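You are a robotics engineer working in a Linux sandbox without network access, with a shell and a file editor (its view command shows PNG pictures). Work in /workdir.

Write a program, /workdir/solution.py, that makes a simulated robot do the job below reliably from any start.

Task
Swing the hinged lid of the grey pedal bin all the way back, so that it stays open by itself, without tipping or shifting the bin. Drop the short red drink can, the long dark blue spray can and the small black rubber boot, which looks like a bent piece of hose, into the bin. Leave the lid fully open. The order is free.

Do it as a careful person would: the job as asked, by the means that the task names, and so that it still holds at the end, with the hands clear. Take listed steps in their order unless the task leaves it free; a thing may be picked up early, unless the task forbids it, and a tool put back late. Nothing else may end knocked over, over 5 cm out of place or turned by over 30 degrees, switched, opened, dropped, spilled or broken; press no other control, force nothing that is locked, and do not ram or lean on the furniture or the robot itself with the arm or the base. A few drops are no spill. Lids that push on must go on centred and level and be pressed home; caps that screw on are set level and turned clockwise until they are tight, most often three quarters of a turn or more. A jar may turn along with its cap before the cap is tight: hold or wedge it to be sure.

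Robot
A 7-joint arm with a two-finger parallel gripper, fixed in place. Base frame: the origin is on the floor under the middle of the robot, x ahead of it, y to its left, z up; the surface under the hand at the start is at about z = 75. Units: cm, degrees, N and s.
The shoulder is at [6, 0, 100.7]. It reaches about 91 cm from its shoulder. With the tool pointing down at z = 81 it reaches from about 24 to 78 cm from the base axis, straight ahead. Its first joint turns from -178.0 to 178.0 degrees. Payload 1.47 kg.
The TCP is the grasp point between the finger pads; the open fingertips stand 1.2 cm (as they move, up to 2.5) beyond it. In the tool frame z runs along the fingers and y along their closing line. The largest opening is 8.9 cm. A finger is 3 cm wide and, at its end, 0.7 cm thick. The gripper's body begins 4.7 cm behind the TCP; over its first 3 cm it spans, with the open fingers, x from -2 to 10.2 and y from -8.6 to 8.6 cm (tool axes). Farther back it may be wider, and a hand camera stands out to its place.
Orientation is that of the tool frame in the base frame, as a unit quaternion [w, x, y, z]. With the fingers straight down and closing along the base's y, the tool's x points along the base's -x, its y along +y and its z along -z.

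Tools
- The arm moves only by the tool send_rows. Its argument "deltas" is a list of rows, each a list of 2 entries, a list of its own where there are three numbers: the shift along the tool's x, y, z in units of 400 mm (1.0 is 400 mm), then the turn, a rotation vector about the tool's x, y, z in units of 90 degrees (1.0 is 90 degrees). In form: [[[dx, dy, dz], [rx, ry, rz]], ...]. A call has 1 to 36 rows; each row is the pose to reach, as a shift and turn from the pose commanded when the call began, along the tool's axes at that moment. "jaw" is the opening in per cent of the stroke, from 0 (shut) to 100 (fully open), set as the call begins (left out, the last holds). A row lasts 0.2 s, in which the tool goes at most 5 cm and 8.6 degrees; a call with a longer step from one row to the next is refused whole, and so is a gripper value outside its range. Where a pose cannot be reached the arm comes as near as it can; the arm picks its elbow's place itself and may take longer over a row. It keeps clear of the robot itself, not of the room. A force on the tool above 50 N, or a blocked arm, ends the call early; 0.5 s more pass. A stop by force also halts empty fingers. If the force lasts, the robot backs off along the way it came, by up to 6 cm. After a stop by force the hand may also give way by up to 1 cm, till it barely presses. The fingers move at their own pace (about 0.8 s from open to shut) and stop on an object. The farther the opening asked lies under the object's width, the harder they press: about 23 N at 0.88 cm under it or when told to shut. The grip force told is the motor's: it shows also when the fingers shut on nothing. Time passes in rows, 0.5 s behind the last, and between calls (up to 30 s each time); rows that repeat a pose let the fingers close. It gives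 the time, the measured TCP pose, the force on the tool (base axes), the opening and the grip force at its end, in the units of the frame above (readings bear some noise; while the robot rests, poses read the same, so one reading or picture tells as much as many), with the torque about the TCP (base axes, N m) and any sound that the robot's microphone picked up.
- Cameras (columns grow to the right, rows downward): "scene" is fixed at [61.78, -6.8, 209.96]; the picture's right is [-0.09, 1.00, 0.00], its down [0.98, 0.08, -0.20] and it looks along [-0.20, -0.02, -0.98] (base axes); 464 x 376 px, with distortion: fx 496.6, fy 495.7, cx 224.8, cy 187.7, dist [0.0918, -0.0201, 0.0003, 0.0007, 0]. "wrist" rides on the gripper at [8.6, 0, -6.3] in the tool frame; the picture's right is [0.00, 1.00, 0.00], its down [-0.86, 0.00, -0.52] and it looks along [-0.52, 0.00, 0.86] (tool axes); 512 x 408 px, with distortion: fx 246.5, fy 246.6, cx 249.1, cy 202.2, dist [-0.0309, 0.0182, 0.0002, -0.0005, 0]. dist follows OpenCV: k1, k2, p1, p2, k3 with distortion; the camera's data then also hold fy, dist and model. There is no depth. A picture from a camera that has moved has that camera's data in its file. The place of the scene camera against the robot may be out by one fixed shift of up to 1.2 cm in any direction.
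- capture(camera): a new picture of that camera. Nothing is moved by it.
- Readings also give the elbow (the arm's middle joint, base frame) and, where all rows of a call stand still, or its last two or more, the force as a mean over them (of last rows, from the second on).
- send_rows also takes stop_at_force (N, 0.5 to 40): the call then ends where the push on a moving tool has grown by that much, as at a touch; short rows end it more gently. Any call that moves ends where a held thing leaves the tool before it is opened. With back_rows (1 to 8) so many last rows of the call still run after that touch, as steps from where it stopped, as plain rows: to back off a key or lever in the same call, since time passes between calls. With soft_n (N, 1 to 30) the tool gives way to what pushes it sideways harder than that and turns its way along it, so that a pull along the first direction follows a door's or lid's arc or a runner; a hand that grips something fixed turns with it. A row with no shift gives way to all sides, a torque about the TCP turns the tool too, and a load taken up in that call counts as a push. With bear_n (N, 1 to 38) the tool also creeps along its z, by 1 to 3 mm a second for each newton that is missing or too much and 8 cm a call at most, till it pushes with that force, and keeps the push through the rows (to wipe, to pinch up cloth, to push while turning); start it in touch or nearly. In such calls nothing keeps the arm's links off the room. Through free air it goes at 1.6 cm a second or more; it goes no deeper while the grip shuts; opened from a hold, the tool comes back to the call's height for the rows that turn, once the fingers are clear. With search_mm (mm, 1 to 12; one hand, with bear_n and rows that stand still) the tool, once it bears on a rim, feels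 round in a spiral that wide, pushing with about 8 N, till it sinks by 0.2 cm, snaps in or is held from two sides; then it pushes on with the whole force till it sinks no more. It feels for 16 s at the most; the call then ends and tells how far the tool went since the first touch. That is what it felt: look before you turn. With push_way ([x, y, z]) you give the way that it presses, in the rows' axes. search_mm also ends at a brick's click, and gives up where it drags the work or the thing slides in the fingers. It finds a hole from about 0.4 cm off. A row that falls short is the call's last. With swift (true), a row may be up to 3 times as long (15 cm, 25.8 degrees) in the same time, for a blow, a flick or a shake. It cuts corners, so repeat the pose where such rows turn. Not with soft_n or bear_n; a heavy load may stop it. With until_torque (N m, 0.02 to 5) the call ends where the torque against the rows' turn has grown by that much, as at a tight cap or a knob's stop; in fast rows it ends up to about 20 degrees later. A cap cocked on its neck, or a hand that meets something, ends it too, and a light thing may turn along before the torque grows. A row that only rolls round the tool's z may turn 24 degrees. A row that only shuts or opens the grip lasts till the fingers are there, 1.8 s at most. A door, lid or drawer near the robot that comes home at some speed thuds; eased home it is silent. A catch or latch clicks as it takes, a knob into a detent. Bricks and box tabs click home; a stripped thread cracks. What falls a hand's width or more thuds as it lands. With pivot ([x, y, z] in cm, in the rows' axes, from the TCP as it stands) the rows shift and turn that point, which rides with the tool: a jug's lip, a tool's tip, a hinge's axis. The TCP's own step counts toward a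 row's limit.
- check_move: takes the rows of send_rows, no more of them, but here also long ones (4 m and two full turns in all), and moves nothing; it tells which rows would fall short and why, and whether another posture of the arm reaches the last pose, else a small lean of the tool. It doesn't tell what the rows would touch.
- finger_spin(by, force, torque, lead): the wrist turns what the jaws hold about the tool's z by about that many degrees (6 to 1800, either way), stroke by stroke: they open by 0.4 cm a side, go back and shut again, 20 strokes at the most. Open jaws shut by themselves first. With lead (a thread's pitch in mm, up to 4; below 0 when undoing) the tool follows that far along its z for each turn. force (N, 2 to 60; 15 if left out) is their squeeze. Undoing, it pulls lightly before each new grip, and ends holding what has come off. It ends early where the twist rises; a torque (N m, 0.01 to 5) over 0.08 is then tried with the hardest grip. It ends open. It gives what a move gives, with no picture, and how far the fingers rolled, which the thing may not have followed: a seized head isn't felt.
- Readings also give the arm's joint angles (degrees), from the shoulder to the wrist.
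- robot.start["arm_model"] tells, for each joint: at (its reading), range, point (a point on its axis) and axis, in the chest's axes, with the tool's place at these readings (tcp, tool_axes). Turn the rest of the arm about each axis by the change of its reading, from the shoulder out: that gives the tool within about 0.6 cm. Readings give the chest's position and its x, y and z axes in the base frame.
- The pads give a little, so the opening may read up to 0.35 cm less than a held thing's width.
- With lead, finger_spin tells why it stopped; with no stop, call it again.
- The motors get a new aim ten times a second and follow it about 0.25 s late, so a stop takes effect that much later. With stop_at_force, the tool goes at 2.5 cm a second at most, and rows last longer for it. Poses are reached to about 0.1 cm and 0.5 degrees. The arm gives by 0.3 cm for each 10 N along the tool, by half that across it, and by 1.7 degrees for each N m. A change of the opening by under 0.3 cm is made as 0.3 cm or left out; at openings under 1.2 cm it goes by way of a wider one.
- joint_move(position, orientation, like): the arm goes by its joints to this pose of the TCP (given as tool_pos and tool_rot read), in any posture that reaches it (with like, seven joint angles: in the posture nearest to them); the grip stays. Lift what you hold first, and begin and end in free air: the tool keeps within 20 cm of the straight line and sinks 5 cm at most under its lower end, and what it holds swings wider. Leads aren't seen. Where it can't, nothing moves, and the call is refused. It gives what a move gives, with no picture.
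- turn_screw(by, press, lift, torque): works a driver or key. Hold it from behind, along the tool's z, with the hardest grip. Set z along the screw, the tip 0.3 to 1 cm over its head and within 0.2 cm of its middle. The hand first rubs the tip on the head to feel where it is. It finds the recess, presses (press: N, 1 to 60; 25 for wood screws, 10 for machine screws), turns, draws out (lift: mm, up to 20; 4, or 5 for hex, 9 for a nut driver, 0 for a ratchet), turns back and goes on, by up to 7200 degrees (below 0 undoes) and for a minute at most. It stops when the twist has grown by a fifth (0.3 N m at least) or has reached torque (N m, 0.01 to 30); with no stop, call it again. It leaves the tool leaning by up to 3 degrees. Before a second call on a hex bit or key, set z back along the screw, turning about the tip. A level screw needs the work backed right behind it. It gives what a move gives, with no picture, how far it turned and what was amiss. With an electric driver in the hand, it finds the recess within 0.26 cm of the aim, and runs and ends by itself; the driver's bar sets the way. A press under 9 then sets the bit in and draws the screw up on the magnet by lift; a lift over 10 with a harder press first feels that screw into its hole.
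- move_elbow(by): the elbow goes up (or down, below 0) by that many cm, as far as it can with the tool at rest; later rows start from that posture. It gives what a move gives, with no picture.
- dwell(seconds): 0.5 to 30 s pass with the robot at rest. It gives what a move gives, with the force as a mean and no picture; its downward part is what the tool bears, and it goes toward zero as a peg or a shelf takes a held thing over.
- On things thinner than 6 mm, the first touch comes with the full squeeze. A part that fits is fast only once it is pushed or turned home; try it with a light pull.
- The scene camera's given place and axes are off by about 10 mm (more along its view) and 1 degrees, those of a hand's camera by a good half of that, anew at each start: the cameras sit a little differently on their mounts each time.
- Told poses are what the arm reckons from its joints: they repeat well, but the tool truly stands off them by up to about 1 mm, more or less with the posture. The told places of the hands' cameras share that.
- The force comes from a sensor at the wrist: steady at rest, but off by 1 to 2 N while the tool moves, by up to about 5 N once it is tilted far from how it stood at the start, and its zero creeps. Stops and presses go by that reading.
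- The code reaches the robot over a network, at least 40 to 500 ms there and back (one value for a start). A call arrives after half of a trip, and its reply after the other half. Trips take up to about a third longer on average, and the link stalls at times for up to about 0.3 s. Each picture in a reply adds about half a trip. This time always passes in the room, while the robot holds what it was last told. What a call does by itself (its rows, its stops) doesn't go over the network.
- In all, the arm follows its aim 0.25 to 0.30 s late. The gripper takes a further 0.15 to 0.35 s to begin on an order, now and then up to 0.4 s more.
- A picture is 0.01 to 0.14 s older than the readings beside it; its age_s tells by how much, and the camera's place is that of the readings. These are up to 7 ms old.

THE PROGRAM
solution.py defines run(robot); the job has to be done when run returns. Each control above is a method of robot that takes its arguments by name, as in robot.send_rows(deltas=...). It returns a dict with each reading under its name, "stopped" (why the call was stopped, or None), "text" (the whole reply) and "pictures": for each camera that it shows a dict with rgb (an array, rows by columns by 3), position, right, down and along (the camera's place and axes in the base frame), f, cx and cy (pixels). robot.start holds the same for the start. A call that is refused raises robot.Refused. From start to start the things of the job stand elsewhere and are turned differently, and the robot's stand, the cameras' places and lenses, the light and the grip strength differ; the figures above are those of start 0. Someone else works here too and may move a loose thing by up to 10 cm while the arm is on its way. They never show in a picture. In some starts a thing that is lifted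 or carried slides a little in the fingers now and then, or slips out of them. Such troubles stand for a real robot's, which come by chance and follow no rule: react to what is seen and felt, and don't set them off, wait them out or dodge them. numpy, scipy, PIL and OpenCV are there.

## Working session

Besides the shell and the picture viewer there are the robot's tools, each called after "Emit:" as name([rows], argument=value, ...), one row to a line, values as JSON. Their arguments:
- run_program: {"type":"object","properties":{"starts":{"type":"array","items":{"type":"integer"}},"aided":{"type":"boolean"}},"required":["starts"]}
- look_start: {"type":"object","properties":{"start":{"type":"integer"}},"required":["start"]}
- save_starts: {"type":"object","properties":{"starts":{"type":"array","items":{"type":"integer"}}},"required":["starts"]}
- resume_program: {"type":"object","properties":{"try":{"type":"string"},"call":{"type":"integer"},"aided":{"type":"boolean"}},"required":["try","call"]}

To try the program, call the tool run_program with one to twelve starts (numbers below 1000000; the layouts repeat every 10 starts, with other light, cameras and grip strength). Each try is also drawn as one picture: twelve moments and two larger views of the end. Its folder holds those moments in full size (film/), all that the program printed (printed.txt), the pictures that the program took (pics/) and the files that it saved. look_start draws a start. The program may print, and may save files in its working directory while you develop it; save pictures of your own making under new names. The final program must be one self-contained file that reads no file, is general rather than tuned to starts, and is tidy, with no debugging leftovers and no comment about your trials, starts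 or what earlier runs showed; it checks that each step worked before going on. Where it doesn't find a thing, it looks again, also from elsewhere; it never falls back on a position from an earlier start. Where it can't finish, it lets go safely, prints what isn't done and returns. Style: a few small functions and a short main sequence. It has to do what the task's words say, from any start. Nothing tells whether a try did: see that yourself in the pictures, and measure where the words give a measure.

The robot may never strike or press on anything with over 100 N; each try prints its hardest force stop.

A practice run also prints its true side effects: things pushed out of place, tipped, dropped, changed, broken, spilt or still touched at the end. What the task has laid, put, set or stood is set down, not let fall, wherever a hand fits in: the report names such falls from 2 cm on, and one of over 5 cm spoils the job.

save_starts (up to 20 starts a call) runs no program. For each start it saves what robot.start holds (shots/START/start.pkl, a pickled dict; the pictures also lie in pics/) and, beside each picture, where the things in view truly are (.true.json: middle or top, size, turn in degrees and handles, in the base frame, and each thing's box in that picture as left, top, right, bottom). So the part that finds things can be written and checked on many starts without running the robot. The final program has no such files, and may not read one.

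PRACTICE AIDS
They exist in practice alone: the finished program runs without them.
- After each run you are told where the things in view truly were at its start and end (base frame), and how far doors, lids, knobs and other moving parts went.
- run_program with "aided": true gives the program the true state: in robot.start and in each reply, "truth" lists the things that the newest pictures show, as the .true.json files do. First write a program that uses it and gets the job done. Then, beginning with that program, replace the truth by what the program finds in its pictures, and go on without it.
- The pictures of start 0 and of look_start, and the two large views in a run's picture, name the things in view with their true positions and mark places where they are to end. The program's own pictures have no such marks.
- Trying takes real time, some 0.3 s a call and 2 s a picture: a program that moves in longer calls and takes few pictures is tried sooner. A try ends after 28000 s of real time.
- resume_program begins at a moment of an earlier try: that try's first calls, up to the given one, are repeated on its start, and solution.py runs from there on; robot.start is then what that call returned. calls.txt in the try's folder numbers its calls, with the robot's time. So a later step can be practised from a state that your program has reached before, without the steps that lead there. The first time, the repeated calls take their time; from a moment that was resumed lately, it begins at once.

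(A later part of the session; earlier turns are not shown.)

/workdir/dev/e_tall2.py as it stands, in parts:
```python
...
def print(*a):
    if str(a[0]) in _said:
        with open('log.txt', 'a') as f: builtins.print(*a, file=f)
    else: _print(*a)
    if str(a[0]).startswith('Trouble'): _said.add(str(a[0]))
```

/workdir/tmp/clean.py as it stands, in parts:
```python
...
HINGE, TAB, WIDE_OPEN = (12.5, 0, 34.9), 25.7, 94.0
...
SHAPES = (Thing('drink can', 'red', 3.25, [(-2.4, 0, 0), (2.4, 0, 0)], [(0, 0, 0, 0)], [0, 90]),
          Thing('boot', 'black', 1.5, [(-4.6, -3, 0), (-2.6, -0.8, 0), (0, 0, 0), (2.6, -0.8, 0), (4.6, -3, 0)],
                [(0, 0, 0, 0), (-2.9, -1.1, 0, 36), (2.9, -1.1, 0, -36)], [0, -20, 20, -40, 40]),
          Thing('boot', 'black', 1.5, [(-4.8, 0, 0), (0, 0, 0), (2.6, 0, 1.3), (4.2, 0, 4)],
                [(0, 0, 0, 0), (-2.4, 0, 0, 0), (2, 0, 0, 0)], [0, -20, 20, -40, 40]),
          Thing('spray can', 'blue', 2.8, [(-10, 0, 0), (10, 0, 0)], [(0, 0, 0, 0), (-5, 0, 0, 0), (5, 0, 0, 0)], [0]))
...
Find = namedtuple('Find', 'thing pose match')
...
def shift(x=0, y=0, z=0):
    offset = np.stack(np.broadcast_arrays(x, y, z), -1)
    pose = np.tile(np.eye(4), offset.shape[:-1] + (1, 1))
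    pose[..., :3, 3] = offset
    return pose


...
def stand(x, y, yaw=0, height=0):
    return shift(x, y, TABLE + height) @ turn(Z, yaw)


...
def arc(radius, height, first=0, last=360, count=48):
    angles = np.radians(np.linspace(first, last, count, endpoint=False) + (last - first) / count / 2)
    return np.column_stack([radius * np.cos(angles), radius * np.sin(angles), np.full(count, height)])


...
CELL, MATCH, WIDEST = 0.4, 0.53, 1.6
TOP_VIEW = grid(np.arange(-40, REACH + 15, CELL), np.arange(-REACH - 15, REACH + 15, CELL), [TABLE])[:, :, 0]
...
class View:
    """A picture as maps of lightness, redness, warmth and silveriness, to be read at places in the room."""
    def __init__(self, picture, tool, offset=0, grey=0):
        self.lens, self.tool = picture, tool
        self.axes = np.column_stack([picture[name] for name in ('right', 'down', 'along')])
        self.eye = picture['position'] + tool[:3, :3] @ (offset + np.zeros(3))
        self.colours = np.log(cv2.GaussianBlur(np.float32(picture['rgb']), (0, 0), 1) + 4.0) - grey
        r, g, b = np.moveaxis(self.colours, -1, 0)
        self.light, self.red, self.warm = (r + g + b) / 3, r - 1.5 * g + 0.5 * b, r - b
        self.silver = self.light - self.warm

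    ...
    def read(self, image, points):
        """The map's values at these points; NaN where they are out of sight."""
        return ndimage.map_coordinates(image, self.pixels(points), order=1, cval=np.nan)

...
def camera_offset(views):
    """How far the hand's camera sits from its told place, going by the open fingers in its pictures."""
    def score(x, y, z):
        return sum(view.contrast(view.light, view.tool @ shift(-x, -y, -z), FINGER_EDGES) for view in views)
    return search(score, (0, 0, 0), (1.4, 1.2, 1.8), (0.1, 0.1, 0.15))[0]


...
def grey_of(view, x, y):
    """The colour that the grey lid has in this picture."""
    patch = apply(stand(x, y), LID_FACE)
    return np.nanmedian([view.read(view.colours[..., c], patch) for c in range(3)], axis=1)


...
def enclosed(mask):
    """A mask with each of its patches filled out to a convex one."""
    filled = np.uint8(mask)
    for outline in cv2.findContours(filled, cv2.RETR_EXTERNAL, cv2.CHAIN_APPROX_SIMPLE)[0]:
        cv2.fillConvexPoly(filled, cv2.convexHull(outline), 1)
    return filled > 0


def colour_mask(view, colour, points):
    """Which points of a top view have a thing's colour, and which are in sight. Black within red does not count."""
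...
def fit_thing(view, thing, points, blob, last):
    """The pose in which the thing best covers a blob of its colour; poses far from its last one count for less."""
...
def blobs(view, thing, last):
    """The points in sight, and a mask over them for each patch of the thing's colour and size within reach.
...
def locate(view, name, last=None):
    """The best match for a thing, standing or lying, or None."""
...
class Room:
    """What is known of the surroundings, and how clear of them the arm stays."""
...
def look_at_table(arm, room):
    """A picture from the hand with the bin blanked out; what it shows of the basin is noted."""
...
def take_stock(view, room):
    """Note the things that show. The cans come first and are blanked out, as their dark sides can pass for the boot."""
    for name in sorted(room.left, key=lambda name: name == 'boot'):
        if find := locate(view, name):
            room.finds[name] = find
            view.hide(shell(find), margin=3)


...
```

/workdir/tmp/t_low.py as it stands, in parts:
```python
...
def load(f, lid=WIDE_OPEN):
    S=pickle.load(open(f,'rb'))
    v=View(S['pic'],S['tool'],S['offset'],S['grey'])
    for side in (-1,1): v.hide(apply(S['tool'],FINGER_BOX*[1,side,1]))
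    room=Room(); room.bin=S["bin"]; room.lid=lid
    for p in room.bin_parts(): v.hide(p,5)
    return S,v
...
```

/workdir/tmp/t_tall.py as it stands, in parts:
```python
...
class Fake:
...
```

```bash
cd /workdir && cat tmp/t_tall.py | head -40; ls runs/043_start179/pics | head -400 | tr '\n' ' '; cat runs/043_start179/printed.txt; cat tmp/t_stock.py
```

```text
import sys,glob,pickle,os
exec(open('tmp/clean.py').read())
from PIL import Image
class Fake:
    def look(s):
        S=s.S; v=View(S['pic'],S['tool'],S['offset'],S['grey'])
        for side in (-1,1): v.hide(apply(S['tool'],FINGER_BOX*[1,side,1]))
        return v
def standing(pattern,name):
    for d in sorted(glob.glob(pattern)):
        if not os.path.exists(d+'/first.txt'): continue
        first=int(open(d+'/first.txt').read()); room=Room(); a=Fake()
        for f in sorted(glob.glob(d+'/snap*look_at_table*'),key=lambda f:int(f.split('snap_')[1].split('_')[0])):
            n=int(f.split('snap_')[1].split('_')[0])
            if n<first: continue
            a.S=S=pickle.load(open(f,'rb')); t=[t for t in S['truth'] if t['name']==name]
            if t: room.bin=S['bin']; yield d,n,look_at_table(a,room),np.array(t[0]['centre']),n-first
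TALLS=lambda:[*standing('runs/039_*','spray can'),*standing('runs/040_*','spray can')]
SHORTS=lambda:[*standing('runs/034_*','drink can'),*standing('runs/035_*','drink can')]
if __name__=='__main__':
    rows={}
    for d,n,v,c,k in TALLS():
        P=grid(np.arange(-11,11,0.2),np.arange(-11,11,0.2),[0])[:,:,0]+(c[0],c[1],95.6)
        rgb=np.nan_to_num(np.stack([v.read(np.float32(v.lens['rgb'][...,i]),P) for i in range(3)],-1))
        rgb[np.isnan(v.read(v.light,P))]*=0.4
        rows.setdefault(d,[]).append(rgb.clip(0,255))
    n=max(map(len,rows.values()))
    im=np.vstack([np.hstack(r+[r[0]*0]*(n-len(r))) for r in rows.values()])
    Image.fromarray(np.uint8(im)).save('tmp/v.png'); print(im.shape,{d:len(r) for d,r in rows.items()})
000_scene.json 000_scene.png 000_wrist.json 000_wrist.png 002_scene.json 002_scene.png 008_wrist.json 008_wrist.png 012_wrist.json 012_wrist.png 053_wrist.json 053_wrist.png 055_wrist.json 055_wrist.png 059_wrist.json 059_wrist.png 061_wrist.json 061_wrist.png 064_wrist.json 064_wrist.png 080_wrist.json 080_wrist.png 084_wrist.json 084_wrist.png 086_wrist.json 086_wrist.png 090_wrist.json 090_wrist.png 092_wrist.json 092_wrist.png 095_wrist.json 095_wrist.png 106_wrist.json 106_wrist.png 110_wrist.json 110_wrist.png 112_wrist.json 112_wrist.png 118_wrist.json 118_wrist.png 121_wrist.json 121_wrist.png 137_wrist.json 137_wrist.png 141_wrist.json 141_wrist.png 143_wrist.json 143_wrist.png 145_wrist.json 145_wrist.png 150_wrist.json 150_wrist.png 155_wrist.json 155_wrist.png 157_wrist.json 157_wrist.png 160_wrist.json 160_wrist.png 162_wrist.json 162_wrist.png 165_wrist.json 165_wrist.png 167_wrist.json 167_wrist.png 172_wrist.json 172_wrist.png 175_wrist.json 175_wrist.png 180_wrist.json 180_wrist.png 184_wrist.json 184_wrist.png 188_wrist.json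 188_wrist.png 190_wrist.json 190_wrist.png 194_wrist.json 194_wrist.png 197_wrist.json 197_wrist.png 199_wrist.json 199_wrist.png 203_wrist.json 203_wrist.png 207_wrist.json 207_wrist.png 212_wrist.json 212_wrist.png 215_wrist.json 215_wrist.png 220_wrist.json 220_wrist.png 222_wrist.json 222_wrist.png 226_wrist.json 226_wrist.png 232_wrist.json 232_wrist.png 234_wrist.json 234_wrist.png 236_wrist.json 236_wrist.png 240_wrist.json 240_wrist.png 248_wrist.json 248_wrist.png 250_wrist.json 250_wrist.png 252_wrist.json 252_wrist.png 254_wrist.json 254_wrist.png 257_wrist.json 257_wrist.png 263_wrist.json 263_wrist.png 269_wrist.json 269_wrist.png 271_wrist.json 271_wrist.png 274_wrist.json 274_wrist.png 278_wrist.json 278_wrist.png 284_wrist.json 284_wrist.png 286_wrist.json 286_wrist.png 289_wrist.json 289_wrist.png 293_wrist.json 293_wrist.png 298_wrist.json 298_wrist.png 300_wrist.json 300_wrist.png 302_wrist.json 302_wrist.png 307_wrist.json 307_wrist.png 312_wrist.json 312_wrist.png 314_wrist.json 314_wrist.png 316_wrist.json 316_wrist.png 321_wrist.json 321_wrist.png 326_wrist.json 326_wrist.png 328_wrist.json 328_wrist.png 330_wrist.json 330_wrist.png 332_wrist.json 332_wrist.png 335_wrist.json 335_wrist.png 338_wrist.json 338_wrist.png 343_wrist.json 343_wrist.png 346_wrist.json 346_wrist.png 350_wrist.json 350_wrist.png 353_wrist.json 353_wrist.png 357_wrist.json 357_wrist.png 360_wrist.json 360_wrist.png 364_wrist.json 364_wrist.png 371_wrist.json 371_wrist.png 373_wrist.json 373_wrist.png 375_wrist.json 375_wrist.png 377_wrist.json 377_wrist.png 381_wrist.json 381_wrist.png 383_wrist.json 383_wrist.png 387_wrist.json 387_wrist.png 390_wrist.json 390_wrist.png 394_wrist.json 394_wrist.png 397_wrist.json 397_wrist.png 402_wrist.json 402_wrist.png 404_wrist.json 404_wrist.png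 408_wrist.json 408_wrist.png 413_wrist.json 413_wrist.png 415_wrist.json 415_wrist.png 421_wrist.json 421_wrist.png 428_wrist.json 428_wrist.png 430_wrist.json 430_wrist.png 432_wrist.json 432_wrist.png 436_wrist.json 436_wrist.png Trouble with the boot: it is back on the table.
Trouble with the boot: no longer where it was seen.
Trouble with the boot: not found on the table.
Trouble with the boot: not found on the table.
Trouble with the boot: no longer where it was seen.
Trouble with the boot: no longer where it was seen.
Trouble with the boot: no longer where it was seen.
Trouble with the boot: no longer where it was seen.
Trouble with the boot: no longer where it was seen.
Trouble with the boot: no longer where it was seen.
Trouble with the boot: no longer where it was seen.
Trouble with the boot: not found on the table.
Trouble with the boot: no longer where it was seen.
Trouble with the boot: not found on the table.
Trouble with the boot: no longer where it was seen.
Trouble with the boot: no longer where it was seen.
Trouble with the boot: no longer where it was seen.
Not done: boot
__name__='x'; exec(open('tmp/t_tall.py').read())
NAMES={'drink can':'drink can','boot':'bent boot','spray can':'spray can'}
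n=tp=0; miss=[]; false=[]
for d in sys.argv[2:]:
    room=Room(); room.lid=WIDE_OPEN if d[5:8] not in ('034','035','039','040') else 0; a=Fake(); k=0
    for f in sorted(glob.glob(d+'/snap*look_at_table*'),key=lambda f:int(f.split('snap_')[1].split('_')[0])):
        a.S=S=pickle.load(open(f,'rb')); room.bin=S['bin']
        if S['tool'][2,3]<120: continue
        k+=1
        if k>int(sys.argv[1]): break
        v=look_at_table(a,room); clear=v.light.copy(); room.finds={}; take_stock(v,room); n+=1
        for name,tn in NAMES.items():
            t=[t for t in S['truth'] if t['name']==tn and norm(np.subtract(t['centre'][:2],room.bin[:2,3]))>12]
            fd=room.finds.get(name); tag=(f[5:].split('_wrist')[0].replace('/snap','').replace('start',''),name[:5])
            if fd and (not t or norm(fd.pose[:2,3]-t[0]['centre'][:2])>5): false.append((*tag,fd.thing.colour,fd.pose[:2,3].round().tolist(),round(float(fd.match),2)))
            elif fd: tp+=1
            elif t and np.isfinite(v.read(clear,np.array(t[0]['centre'])+arc(6,0,count=12))).all(): miss.append(tag)
print(n,'snaps',tp,'true finds; false',len(false),false[:14]); print('missed though in full sight',len(miss),miss[:20])
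```

```bash
cd /workdir && cat > tmp/t_179.py <<'EOF'
import json
__name__='x'; exec(open('tmp/t_tall.py').read())
D='runs/043_start179/pics'
def view(n,grey=0):
    pic={k:(np.array(v) if isinstance(v,list) else v) for k,v in json.load(open(f'{D}/{n:03d}_wrist.json')).items()}
    pic['rgb']=np.array(Image.open(f'{D}/{n:03d}_wrist.png').convert('RGB'))
    cam=shift(*pic['position']); cam[:3,:3]=np.column_stack([pic[k] for k in ('right','down','along')])
    m=shift(8.6,0,-6.3); m[:3,:3]=np.array([[0,1,0],[-0.857,0,-0.515],[-0.515,0,0.857]]).T
    return pic,cam@inv(m)
pic,tool=view(8); grey=grey_of(View(pic,tool),60.0,24.7)
off=camera_offset([View(*view(n)) for n in (0,8,12)])
room=Room(); room.lid=WIDE_OPEN; room.bin=stand(60.1,24.7,45); a=Fake()
NS=(143,145,150,157,160,162,165,167,172,175,184,188)
def get(n):
    pic,tool=view(n); a.S=dict(pic=pic,tool=tool,offset=off,grey=grey); return look_at_table(a,room)
if 'show' in sys.argv:
  rows=[]
  for n in NS:
    v=get(n)
    P=TOP_VIEW+1.5*Z
    i,j=int((56.6+40)/CELL),int((42.7+105)/CELL); sl=np.s_[i-40:i+40,j-40:j+40]
    light,red,warm=(v.read(im,P) for im in (v.light,v.red,v.warm))
    m,seen=colour_mask(v,'black',P)
    rgb=np.nan_to_num(np.stack([v.read(np.float32(v.lens['rgb'][...,c]),P) for c in range(3)],-1)); rgb[~seen]*=0.4
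    g=lambda x:np.repeat(np.nan_to_num(x)[...,None]*255.,3,-1)
    rows.append(np.vstack([x[sl] for x in (rgb,g(m),g(red>0.33),g(enclosed(red>0.33)),g((warm>-0.04)&(warm<0.55)),g(red+0.3))]))
    f=locate(v,'boot'); print(n,f and (f.pose[:2,3].round(1),round(float(f.match),2)), 'red pct',np.nanpercentile(red[sl],[50,75,90,98]).round(2))
  Image.fromarray(np.uint8(np.hstack(rows).clip(0,255))).resize((len(rows)*140,6*140),0).save('tmp/v.png')
EOF
python3 tmp/t_179.py show
```

```text
143 (array([56.2, 40.7]), 0.6) red pct [0.06 0.07 0.08 0.09]
145 None red pct [0.06 0.07 0.08 0.09]
150 None red pct [0.03 0.07 0.08 0.09]
157 None red pct [0.06 0.07 0.08 0.08]
160 None red pct [0.06 0.07 0.08 0.09]
162 None red pct [0.07 0.08 0.08 0.09]
165 None red pct [0.07 0.07 0.08 0.09]
167 None red pct [0.07 0.07 0.08 0.08]
172 None red pct [0.06 0.07 0.08 0.09]
175 None red pct [0.06 0.07 0.08 0.09]
184 None red pct [0.01 0.02 0.06 0.07]
188 None red pct [0.07 0.08 0.08 0.08]
```

View /workdir/tmp/v.png

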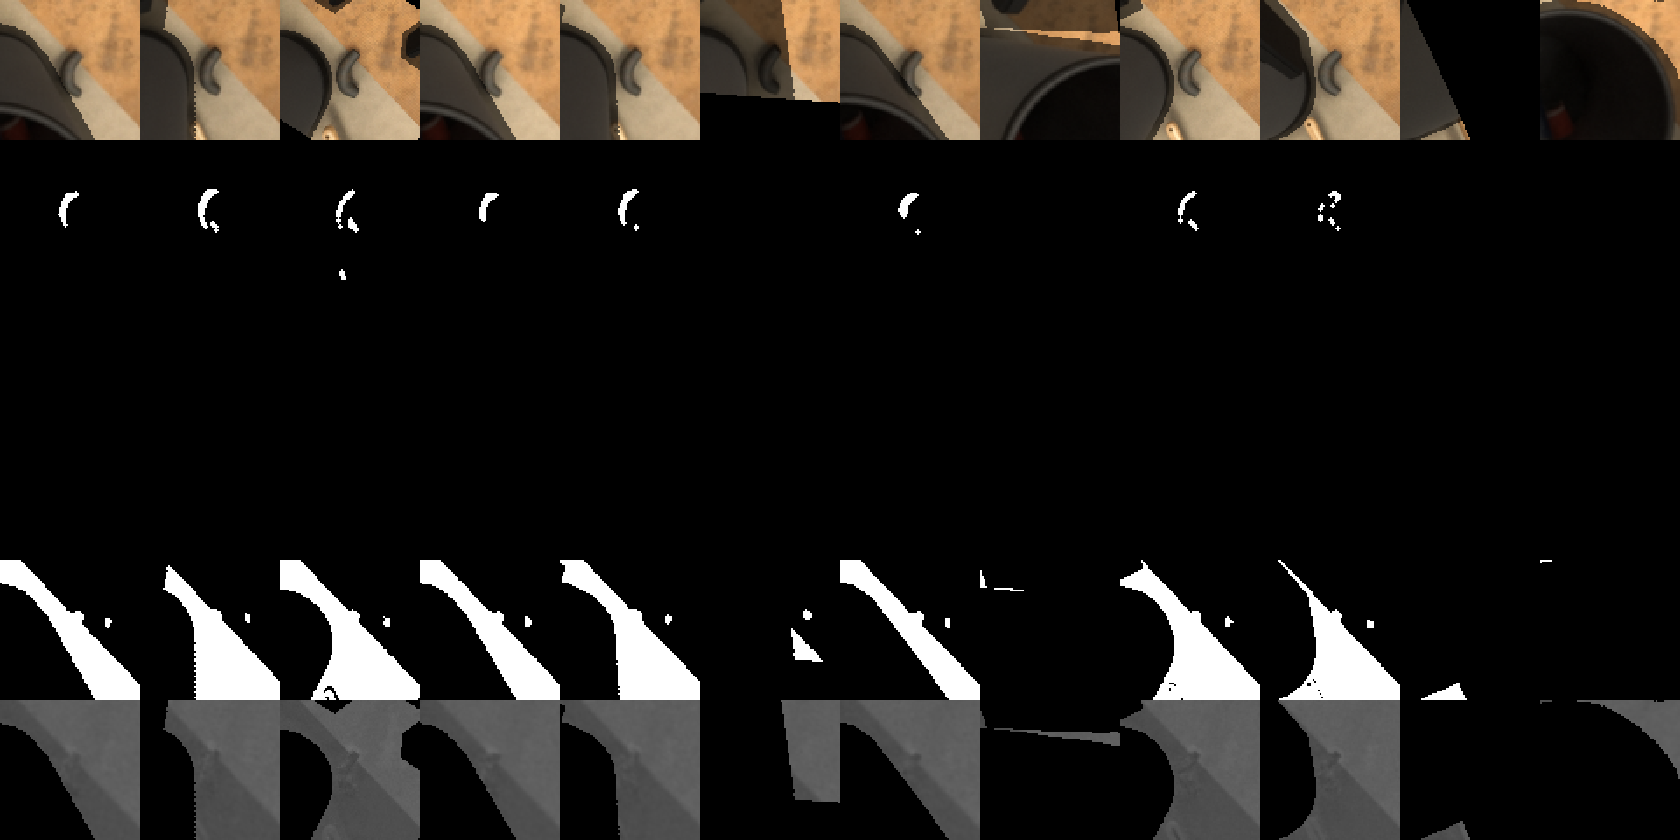

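```bash
cd /workdir && cat > tmp/t_179b.py <<'EOF'
__name__='x'; exec(open('tmp/t_179.py').read())
rows=[]
for n in (143,145,150,157,160,165,172,175):
    v=get(n)
    P=TOP_VIEW+1.5*Z
    i,j=int((56.6+40)/CELL),int((41.7+105)/CELL); sl=np.s_[i-25:i+25,j-25:j+25]
    light,red,warm=(v.read(im,P) for im in (v.light,v.red,v.warm)); seen=np.isfinite(light)
    glow = light + warm / 2
    brightest = ndimage.maximum_filter(np.where(seen, glow, -np.inf), 17)
    ground = ndimage.minimum_filter(np.where(seen, brightest, np.inf), 17)
    d=ground-glow
    rgb=np.nan_to_num(np.stack([v.read(np.float32(v.lens['rgb'][...,c]),P) for c in range(3)],-1)); rgb[~seen]*=0.4
    g=lambda x:np.repeat(np.nan_to_num(x)[...,None]*255.,3,-1)
    rows.append(np.vstack([x[sl] for x in (rgb,g(d),g(d>0.5),g(d>0.4),g(d>0.3),g(d>0.2),g(warm))]))
Image.fromarray(np.uint8(np.hstack(rows).clip(0,255))).resize((len(rows)*150,7*150),0).save('tmp/v.png')
EOF
python3 tmp/t_179b.py
```

```text
(no output)
```

View /workdir/tmp/v.png

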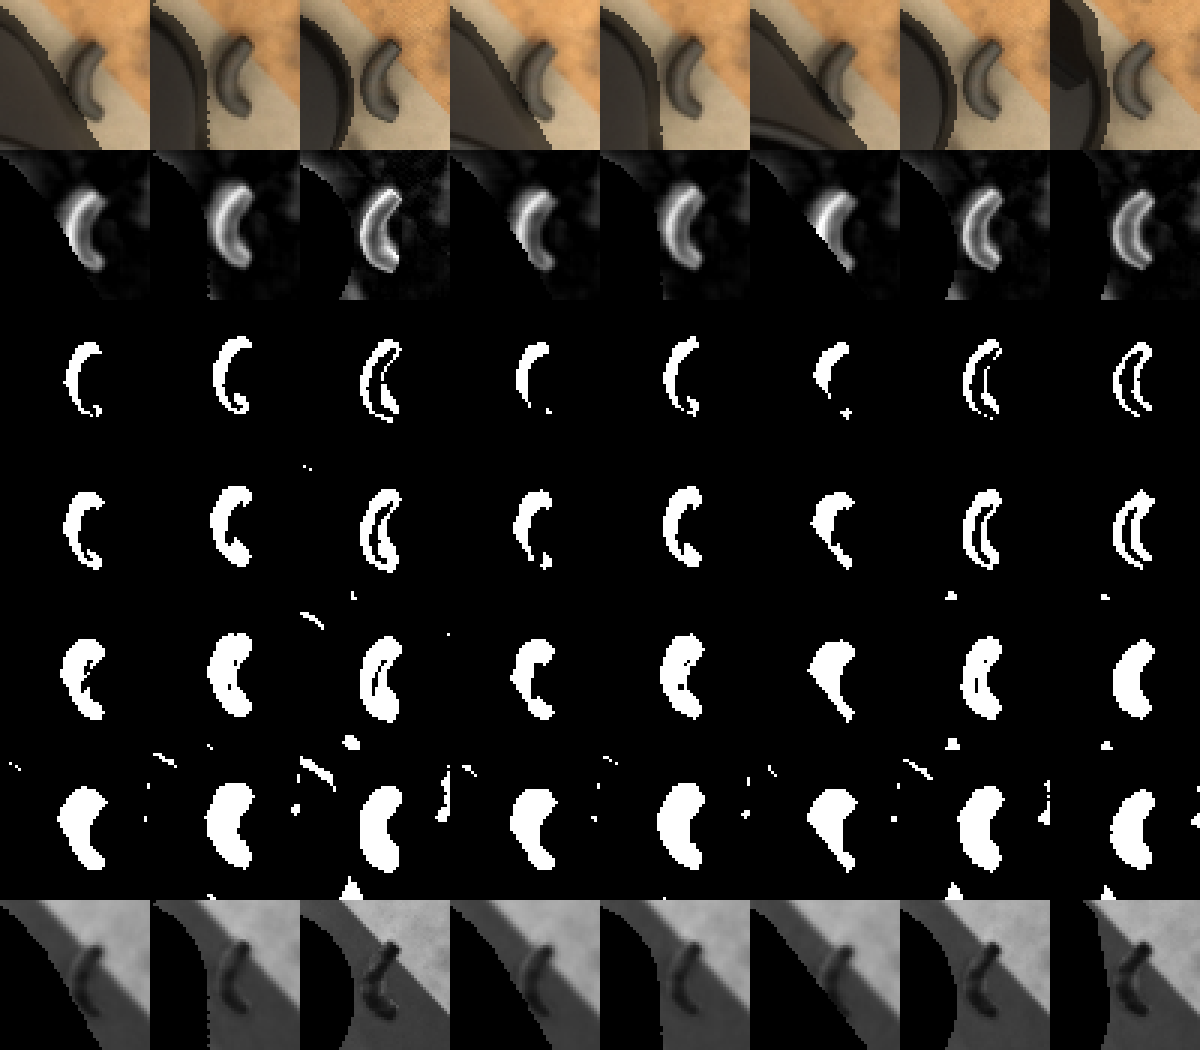

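```bash
cd /workdir && cat tmp/t_all.py; cat dev/debug.py; for p in 021 023 026 033 036 041 042; do echo $p $(ls -d runs/${p}_* | wc -l) $(ls runs/${p}_*/snap*look_at_table* 2>/dev/null | wc -l); done; nproc
```

```text
import sys,glob,pickle
exec(open('tmp/clean.py').read())
NAMES={'drink can':'drink can','boot':'bent boot','spray can':'spray can'}
class Fake:
    def look(s):
        S=s.S; v=View(S['pic'],S['tool'],S['offset'],S['grey'])
        for side in (-1,1): v.hide(apply(S['tool'],FINGER_BOX*[1,side,1]))
        return v
n=tp=0; miss=[]; false=[]; first=[]
for d in sys.argv[2:]:
    room=Room(); room.lid=WIDE_OPEN; a=Fake()
    for f in sorted(glob.glob(d+'/snap*look_at_table*'),key=lambda f:int(f.split('snap_')[1].split('_')[0]))[:int(sys.argv[1])]:
        a.S=S=pickle.load(open(f,'rb')); room.bin=S['bin']; v=look_at_table(a,room); n+=1
        for name,tn in NAMES.items():
            t=[t for t in S['truth'] if t['name']==tn and norm(np.subtract(t['centre'][:2],room.bin[:2,3]))>12]
            low=v.eye[2]<106
            if low and not t: continue
            fd=locate(v,name,Find(SHAPES[0],stand(*t[0]['centre'][:2]),1) if low else None); tag=(f[5:].split('_wrist')[0].replace('/snap','').replace('start',''),name[:5])
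            if fd and (not t or norm(fd.pose[:2,3]-t[0]['centre'][:2])>6): false.append((*tag,fd.pose[:2,3].round().tolist(),round(float(fd.match),2)))
            elif fd: tp+=1
            elif t and np.isfinite(v.read(v.light,np.array(t[0]['centre'])+arc(6,0,count=12))).all(): miss.append(tag)
print(n,'snaps',tp,'true finds; false',len(false),false[:14]); print('missed though in full sight',len(miss),miss[:12])


# ---------------------------------------------------------------- DEBUG (development only)
import pickle, time, sys
np.set_printoptions(precision=2, suppress=True, linewidth=200)
_S = {'n': 0, 'truth': {}}
import builtins
def print(*a):
    with open('log.txt', 'a') as f: builtins.print(*a, file=f)
    if str(a[0]).startswith(('Trouble', 'Not done', 'The lid')): builtins.print(str(' '.join(map(str, a)))[:110])
_KNOWN = ('clock','tool_pos','tool_rot','force','ft_torque','finger_gap','grasp_force','joint angles','elbow','chest position','chest axes','mean force',"joints allow a turn about the tool's z of")
class _Spy:
    def __init__(s, robot): s._r = robot; s.start = robot.start; s.Refused = robot.Refused
    def __getattr__(s, name):
        def f(**kw):
            try: r = getattr(s._r, name)(**kw)
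            except s.Refused as e:
                print('   REFUSED', name, kw, e); raise
            tr = r.get('truth'); tr = tr if isinstance(tr, list) else []
            for t in tr: _S['truth'][t['name']] = t
            if name == 'capture':
                _S['n'] += 1; arm = _S['arm']; fr = sys._getframe(2).f_code.co_name
                pickle.dump({'pic': r['pictures'][kw['camera']], 'truth': tr, 'tool': arm.tool, 'offset': arm.offset, 'grey': arm.grey, 'gap': arm.gap,
                             'bin': _S['room'].bin, 'held': _S['room'].held and _S['room'].held.pose}, open(f"snap_{_S['n']:02d}_{kw['camera']}_{fr}.pkl", 'wb'))
                print(f"   cap {_S['n']} {kw['camera']} {fr}", [(t['name'][:5], t.get('centre', t.get('top')), t.get('now', t.get('yaw')), t.get('tilt')) for t in tr])
            else:
                extra = [l for l in r['text'].split('\n') if l.split(':')[0] not in _KNOWN and l.strip()]
                q = np.array(r['joint angles'])
                dev = f" dq={np.abs(q - kw['like']).max():.1f}" if 'like' in kw else ''
                if not (name == 'dwell' or (name == 'send_rows' and len(kw['deltas']) == 1)) or extra:
                    print(f"   {name[:5]} t={r['clock']:.1f} p={np.array(r['tool_pos']).round(1)} q={q.round().astype(int)}{dev} F={r['force']} T={r['ft_torque']} gap={r['finger_gap']} stop={r['stopped']}", extra or '')
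                elif name == 'dwell': print('   dwell', r['tool_pos'], r['force'])
            return r
        return f
def _wrap(name, show):
    f = globals()[name]
    def g(*a, **k):
        t0 = time.process_time(); r = f(*a, **k); print(f' {name} {time.process_time() - t0:.1f}s', show(r, *a)); return r
    globals()[name] = g
def _p(P): return np.r_[P[:3, 3], np.degrees(np.arctan2(P[1, 0], P[0, 0]))].round(2)
_wrap('locate', lambda r, v, t, *a: (t, r and (_p(r.pose), round(float(r.match), 2), 'shape', r.thing.colour, len(r.thing.spine))))
_wrap('fit_bin', lambda r, *a: (_p(r[0]), round(float(r[1]), 2)))
_wrap('spot_lid', lambda r, *a: r)
_wrap('camera_offset', lambda r, *a: r)
_wrap('plan', lambda r, room, *a: (r[0][-1][:3, 3], 'z', r[0][-1][:3, 2], 'x', r[0][-1][:3, 0], r[1].round()))
_wrap('route', lambda r, room, *a: (len(r), 'gap', room.gaps(np.concatenate([np.linspace(a, b, 20) for a, b in zip(r, r[1:])])).min().round(1)))
_lso = lid_stands_open
def lid_stands_open(arm, room):
    b = room.inside; r = _lso(arm, room)
    if b is not None: print(' inside', np.nanmedian(room.inside - b).round(2), np.mean(np.abs(room.inside - b) > 0.25).round(3), np.isnan(room.inside).sum(), list(room.left))
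    return r
_wrap('fell_in', lambda r, *a: r)
_run, _ai, _ri = run, Arm.__init__, Room.__init__
def _a(s, robot): _ai(s, robot); _S.setdefault('arm', s)
def _r(s): _ri(s); _S['room'] = s
Arm.__init__, Room.__init__ = _a, _r
def run(robot):
    _run(_Spy(robot))
021 10 135
023 6 333
026 6 216
033 12 43
036 10 1025
041 4 341
042 6 129
2
```

```bash
cd /workdir && cat > tmp/t_boot.py <<'EOF'
__name__='x'; exec(open('tmp/t_tall.py').read())
_cm=colour_mask; MODE=['strict']
def colour_mask(view,colour,points):
    if colour!='black': return _cm(view,colour,points)
    if not hasattr(view,'c'):
        light, red, warm = (view.read(image, points) for image in (view.light, view.red, view.warm))
        seen = np.isfinite(light)
        glow = light + warm / 2
        brightest = ndimage.maximum_filter(np.where(seen, glow, -np.inf), 17)
        ground = ndimage.minimum_filter(np.where(seen, brightest, np.inf), 17)
        view.c=(ground-glow,(warm > -0.04) & (warm < 0.55) & ~enclosed(red > 0.33),seen)
    d,hue,seen=view.c; op=ndimage.binary_opening
    m=MODE[0]
    if m=='strict': return op(hue&(d>0.5)),seen
    if m=='weak': return op(hue&(d>0.3)),seen
    if m=='hyst': return op(ndimage.binary_propagation(op(hue&(d>0.5)),mask=hue&(d>0.3))),seen
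    if m=='close': return op(hue&(d>0.25)&ndimage.binary_closing(hue&(d>0.5),iterations=3)),seen
MODES=('strict','weak','hyst','close')
def allfinds(v,last):
    out={}
    for m in MODES:
        MODE[0]=m
        shapes=[t for t in SHAPES if t.name=='boot']
        fs=[fit_thing(v,t,*b,last) for t in shapes for b in blobs(v,t,last)]
        out[m]=[(SHAPES.index(f.thing),*f.pose[:2,3],np.degrees(np.arctan2(f.pose[1,0],f.pose[0,0])),float(f.match)) for f in fs]
    return out
if sys.argv[1:]:
  res=[]
  for d in sys.argv[2:]:
    room=Room(); room.lid=WIDE_OPEN; a=Fake()
    for f in sorted(glob.glob(d+'/snap*look_at_table*'),key=lambda f:int(f.split('snap_')[1].split('_')[0])):
        a.S=S=pickle.load(open(f,'rb')); room.bin=S['bin']; v=look_at_table(a,room)
        t=[t for t in S['truth'] if t['name']=='bent boot' and norm(np.subtract(t['centre'][:2],room.bin[:2,3]))>12]
        far=S['tool'][2,3]>104.5 and (S['tool'][2,3]>120 or abs(S['tool'][2,3]-107)<0.3)
        if far:
            room.left=deque(['drink can','spray can']); take_stock(v,room); last=None
        elif t and norm(np.subtract(t[0]['centre'][:2],S['tool'][:2,3]))<18: last=Find(SHAPES[1],stand(*t[0]['centre'][:2]),1)
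        else: continue
        full=bool(t) and np.isfinite(v.read(v.light,np.array(t[0]['centre'])+arc(6,0,count=12))).all()
        res.append(dict(f=f,far=far,t=t[0] if t else None,full=full,finds=allfinds(v,last)))
    pickle.dump(res,open(sys.argv[1],'wb'))
EOF
cat > tmp/t_179c.py <<'EOF'
__name__='x'; exec(open('tmp/t_179.py').read()); exec(open('tmp/t_boot.py').read())
for n in NS:
    r=allfinds(get(n),None)
    print(n,{m:[tuple(np.round(x,2).tolist()) for x in fs if x[-1]>0.45][:1] for m,fs in r.items()})
EOF
OMP_NUM_THREADS=1 python3 tmp/t_179c.py
(OMP_NUM_THREADS=1 nohup python3 tmp/t_boot.py tmp/bootA.pkl runs/021_* runs/023_* runs/026_* runs/033_* runs/041_* > tmp/bootA.log 2>&1 &)
(OMP_NUM_THREADS=1 nohup python3 tmp/t_boot.py tmp/bootB.pkl runs/036_* > tmp/bootB.log 2>&1 &)
```

```text
143 {'strict': [(1.0, 57.35, 40.93, -46.67, 0.57)], 'weak': [(1.0, 56.86, 40.56, -178.33, 0.8)], 'hyst': [(1.0, 56.86, 40.56, -178.33, 0.8)], 'close': [(1.0, 56.42, 39.93, 165.0, 0.57)]}
145 {'strict': [(1.0, 55.77, 40.51, -55.0, 0.49)], 'weak': [(1.0, 56.05, 40.58, -178.33, 0.82)], 'hyst': [(1.0, 56.05, 40.58, -178.33, 0.82)], 'close': [(1.0, 55.72, 40.62, 178.33, 0.58)]}
150 {'strict': [], 'weak': [(1.0, 56.49, 40.72, 176.67, 0.8)], 'hyst': [(1.0, 56.49, 40.72, 176.67, 0.8)], 'close': [(1.0, 56.35, 40.83, 173.33, 0.88)]}
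157 {'strict': [], 'weak': [(1.0, 57.31, 40.38, -176.67, 0.78)], 'hyst': [(1.0, 57.31, 40.38, -176.67, 0.78)], 'close': []}
160 {'strict': [(1.0, 56.23, 40.77, -50.0, 0.51)], 'weak': [(1.0, 56.01, 40.64, 176.67, 0.8)], 'hyst': [(1.0, 56.01, 40.64, 176.67, 0.8)], 'close': [(1.0, 55.82, 40.49, -180.0, 0.56)]}
162 {'strict': [], 'weak': [], 'hyst': [], 'close': []}
165 {'strict': [], 'weak': [(1.0, 56.66, 41.11, 176.67, 0.78)], 'hyst': [(1.0, 56.66, 41.11, 176.67, 0.78)], 'close': []}
167 {'strict': [], 'weak': [], 'hyst': [], 'close': []}
172 {'strict': [], 'weak': [(1.0, 56.54, 40.89, 178.33, 0.83)], 'hyst': [(1.0, 56.54, 40.89, 178.33, 0.83)], 'close': [(1.0, 56.5, 41.0, 171.67, 0.85)]}
175 {'strict': [], 'weak': [(1.0, 56.87, 41.33, 176.67, 0.87)], 'hyst': [(1.0, 56.87, 41.33, 176.67, 0.87)], 'close': [(1.0, 56.73, 41.24, 175.0, 0.86)]}
184 {'strict': [], 'weak': [], 'hyst': [], 'close': []}
188 {'strict': [], 'weak': [], 'hyst': [], 'close': []}
```

```bash
cd /workdir && for i in $(seq 56); do pgrep -f t_boot.py >/dev/null || break; sleep 10; done; cat tmp/boot?.log; python3 -c "
import pickle
for k in 'AB': print(len(pickle.load(open(f'tmp/boot{k}.pkl','rb'))))"; pgrep -fa t_boot.py
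```

```text
270
280
```

```bash
cd /workdir && cat > tmp/t_booteval.py <<'EOF'
import pickle,numpy as np
R=sum((pickle.load(open(f'tmp/boot{k}.pkl','rb')) for k in 'AB'),[])
print(len(R),'far',sum(r['far'] for r in R), [r['t'] for r in R if r['t']][0])
def ev(name,choose):
    tp=0; false=[]; miss=[]; errs=[]
    for r in R:
        f=choose(r['finds']); t=r['t']; tag=r['f'][5:].split('_wrist')[0].replace('/snap','').replace('start','')+('' if r['far'] else 'n')
        if f and (not t or np.hypot(f[1]-t['centre'][0],f[2]-t['centre'][1])>5): false.append((tag,round(f[1]),round(f[2]),round(f[-1],2)))
        elif f:
            tp+=1
            if not r['far'] and f[0]==1:
                a=np.radians(f[3]); d=np.subtract(t['centre'][:2],f[1:3]); errs.append([d@[np.cos(a),np.sin(a)],d@[-np.sin(a),np.cos(a)]])
        elif r['full']: miss.append(tag)
    e=np.array(errs); m=np.median(e,0)
    print(name,'true',tp,'| near err med',m.round(2),'p50/90/max',np.percentile(np.hypot(*(e-m).T),[50,90,100]).round(2),'| false',len(false),false[:8],'| miss',len(miss),miss[:8])
best=lambda fs,least=0.53:max((f for f in fs if f[-1]>least),key=lambda f:f[-1],default=None)
if __name__=='__main__':
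    for m in ('strict','weak','hyst','close'): ev(m,lambda F:best(F[m]))
    ev('strict+hyst',lambda F:best(F['strict']+F['hyst']))
    ev('strict+weak',lambda F:best(F['strict']+F['weak']))
    ev('strict+hyst.65',lambda F:best(F['strict']+[f for f in F['hyst'] if f[-1]>0.65]))
EOF
for i in $(seq 57); do pgrep -f t_boot.py >/dev/null || break; sleep 10; done; python3 tmp/t_booteval.py
```

```text
1123 far 1003 {'name': 'bent boot', 'centre': [18.6, 38.2, 76.4], 'size': [10.5, 5.9, 3.2], 'yaw': -72.0, 'tilt': 11, 'foot_top_z': [74.0, 78.7]}
strict true 299 | near err med [-0.09 -1.82] p50/90/max [0.24 0.56 0.82] | false 0 [] | miss 52 ['023_83_13', '023_98_13', '026_138_13', '026_83_13', '026_88_13', '036_2_29', '036_2_33', '036_2_61']
weak true 303 | near err med [-0.06 -1.82] p50/90/max [0.23 0.51 1.32] | false 61 [('021_118_13', 77, 43, 0.6), ('021_118_15', 77, 43, 0.63), ('021_118_19', 77, 43, 0.6), ('021_74_14', 52, -55, 0.64), ('023_80_27', 8, -70, 0.61), ('023_83_50', 3, -69, 0.53), ('023_83_79', 3, -70, 0.62), ('023_83_99', 84, -25, 0.55)] | miss 42 ['023_83_13', '023_98_13', '026_138_13', '026_83_13', '036_2_33', '036_2_61', '036_2_63', '036_2_66']
hyst true 303 | near err med [-0.06 -1.82] p50/90/max [0.23 0.51 1.32] | false 39 [('023_83_99', 84, -25, 0.55), ('023_83_110', 85, -25, 0.55), ('023_83_123', 86, -26, 0.54), ('023_83_124', 85, -25, 0.53), ('023_83_167', 85, -25, 0.57), ('023_96_24', 85, -17, 0.73), ('023_96_28', 73, -11, 0.72), ('023_96_29', 73, -16, 0.75)] | miss 45 ['023_83_13', '023_98_13', '026_138_13', '026_83_13', '036_2_29', '036_2_33', '036_2_61', '036_2_63']
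close true 302 | near err med [-0.1  -1.82] p50/90/max [0.23 0.56 1.03] | false 1 [('021_118_22', 10, 85, 0.63)] | miss 52 ['023_83_13', '023_98_13', '026_138_13', '026_83_13', '026_88_13', '036_2_29', '036_2_33', '036_2_61']
strict+hyst true 303 | near err med [-0.06 -1.82] p50/90/max [0.23 0.52 1.32] | false 39 [('023_83_99', 84, -25, 0.55), ('023_83_110', 85, -25, 0.55), ('023_83_123', 86, -26, 0.54), ('023_83_124', 85, -25, 0.53), ('023_83_167', 85, -25, 0.57), ('023_96_24', 85, -17, 0.73), ('023_96_28', 73, -11, 0.72), ('023_96_29', 73, -16, 0.75)] | miss 45 ['023_83_13', '023_98_13', '026_138_13', '026_83_13', '036_2_29', '036_2_33', '036_2_61', '036_2_63']
strict+weak true 303 | near err med [-0.06 -1.82] p50/90/max [0.23 0.52 1.32] | false 61 [('021_118_13', 77, 43, 0.6), ('021_118_15', 77, 43, 0.63), ('021_118_19', 77, 43, 0.6), ('021_74_14', 52, -55, 0.64), ('023_80_27', 8, -70, 0.61), ('023_83_50', 3, -69, 0.53), ('023_83_79', 3, -70, 0.62), ('023_83_99', 84, -25, 0.55)] | miss 42 ['023_83_13', '023_98_13', '026_138_13', '026_83_13', '036_2_33', '036_2_61', '036_2_63', '036_2_66']
strict+hyst.65 true 302 | near err med [-0.06 -1.82] p50/90/max [0.23 0.52 1.32] | false 11 [('023_96_24', 85, -17, 0.73), ('023_96_28', 73, -11, 0.72), ('023_96_29', 73, -16, 0.75), ('023_96_42', 72, -10, 0.69), ('036_1_31', 10, -59, 0.9), ('036_2_52', 73, -15, 0.66), ('036_2_117', 73, -15, 0.67), ('036_2_126', 73, -15, 0.66)] | miss 50 ['023_83_13', '023_98_13', '026_138_13', '026_83_13', '026_88_13', '036_2_29', '036_2_33', '036_2_61']
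```

```bash
cd /workdir && for i in $(seq 50); do pgrep -f t_boot.py >/dev/null || break; sleep 10; done; cat > tmp/t_bootshow.py <<'EOF'
import sys; what=sys.argv[1]; sys.argv=sys.argv[:1]
__name__='x'; exec(open('tmp/t_boot.py').read()); exec(open('tmp/t_booteval.py').read())
items=[]; seen_={}
for r in R:
    t=r['t']; f=best(r['finds']['hyst' if what=='false' else 'strict'])
    if what=='false' and f and (not t or np.hypot(f[1]-t['centre'][0],f[2]-t['centre'][1])>5): c=f[1:3]
    elif what=='miss' and not f and r['full']: c=t['centre'][:2]
    else: continue
    key=(r['f'].split('/')[1],round(c[0]/8),round(c[1]/8)); seen_[key]=seen_.get(key,0)+1
    if seen_[key]<=(1 if what=='false' else 2): items.append((r['f'],c,f))
print(seen_)
room=Room(); room.lid=WIDE_OPEN; a=Fake(); cols=[]
for fn,c,f in items[:24]:
    a.S=S=pickle.load(open(fn,'rb')); room.bin=S['bin']; v=look_at_table(a,room)
    P=TOP_VIEW+1.5*Z; MODE[0]='hyst'; m,seen=colour_mask(v,'black',P); MODE[0]='strict'; s,_=colour_mask(v,'black',P)
    i,j=int((c[0]+40)/CELL),int((c[1]+105)/CELL); sl=np.s_[max(i-30,0):i+30,max(j-30,0):j+30]
    rgb=np.nan_to_num(np.stack([v.read(np.float32(v.lens['rgb'][...,k]),P) for k in range(3)],-1)); rgb[~seen]*=0.4
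    g=lambda x:np.repeat(np.nan_to_num(x)[...,None]*255.,3,-1)
    col=np.vstack([cv2.resize(np.uint8(x[sl].clip(0,255)),(130,130),interpolation=0) for x in (rgb,g(m*0.5+s*0.5),g(v.read(v.warm,P)))])
    cv2.putText(col,fn[5:].split('_wrist')[0].replace('/snap','').replace('start',''),(2,140),0,0.4,(255,255,0)); cols.append(col)
while len(cols)%12: cols.append(cols[0]*0)
Image.fromarray(np.vstack([np.hstack(cols[k:k+12]) for k in range(0,len(cols),12)])).save(f'tmp/v_{what}.png')
EOF
python3 tmp/t_booteval.py | cut -c1-130; python3 tmp/t_bootshow.py false; python3 tmp/t_bootshow.py miss
```

```text
1616 far 1450 {'name': 'bent boot', 'centre': [18.6, 38.2, 76.4], 'size': [10.5, 5.9, 3.2], 'yaw': -72.0, 'tilt': 11, 'foot_top_z'
strict true 373 | near err med [-0.08 -1.82] p50/90/max [0.26 0.6  0.96] | false 2 [('041_22_21', 49, 3, 0.71), ('041_22_27', 47, 
weak true 374 | near err med [-0.06 -1.81] p50/90/max [0.24 0.51 1.33] | false 117 [('021_118_13', 77, 43, 0.6), ('021_118_15', 77
hyst true 375 | near err med [-0.06 -1.81] p50/90/max [0.24 0.51 1.33] | false 86 [('023_83_99', 84, -25, 0.55), ('023_83_110', 85
close true 379 | near err med [-0.1  -1.82] p50/90/max [0.24 0.6  1.07] | false 4 [('021_118_22', 10, 85, 0.63), ('041_22_21', 49,
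strict+hyst true 379 | near err med [-0.06 -1.81] p50/90/max [0.24 0.53 1.32] | false 86 [('023_83_99', 84, -25, 0.55), ('023_83_1
strict+weak true 379 | near err med [-0.06 -1.81] p50/90/max [0.24 0.53 1.32] | false 116 [('021_118_13', 77, 43, 0.6), ('021_118_
strict+hyst.65 true 378 | near err med [-0.06 -1.81] p50/90/max [0.24 0.53 1.32] | false 26 [('023_96_24', 85, -17, 0.73), ('023_9
1616 far 1450 {'name': 'bent boot', 'centre': [18.6, 38.2, 76.4], 'size': [10.5, 5.9, 3.2], 'yaw': -72.0, 'tilt': 11, 'foot_top_z': [74.0, 78.7]}
{('023_start83', 11, -3): 5, ('023_start96', 11, -2): 1, ('023_start96', 9, -1): 2, ('023_start96', 9, -2): 2, ('023_start99', 0, 6): 1, ('026_start83', 11, -3): 1, ('026_start88', 8, 4): 3, ('026_start88', 9, 4): 1, ('026_start89', 0, 6): 1, ('041_start22', 7, -1): 2, ('041_start22', 7, 0): 4, ('041_start22', 9, -2): 9, ('041_start22', 4, 5): 1, ('041_start22', 1, -11): 1, ('036_start1', 1, -7): 1, ('036_start2', 9, -2): 10, ('036_start2', 2, -10): 1, ('036_start3', 11, -3): 2, ('036_start4', 7, 0): 1, ('036_start5', 4, 5): 4, ('036_start5', 1, -11): 2, ('036_start5', 1, -10): 1, ('036_start5', 2, -10): 1, ('036_start7', 9, -2): 3, ('036_start7', 2, -10): 1, ('036_start8', 8, 4): 23, ('036_start8', 9, 4): 2}
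1616 far 1450 {'name': 'bent boot', 'centre': [18.6, 38.2, 76.4], 'size': [10.5, 5.9, 3.2], 'yaw': -72.0, 'tilt': 11, 'foot_top_z': [74.0, 78.7]}
{('023_start83', 5, 3): 1, ('023_start98', 2, 5): 1, ('026_start138', 2, 5): 1, ('026_start83', 5, 3): 1, ('026_start88', 2, 5): 1, ('036_start2', 12, 2): 45, ('036_start3', 7, 2): 1, ('036_start6', 7, 2): 1, ('036_start7', 12, -1): 50}
```

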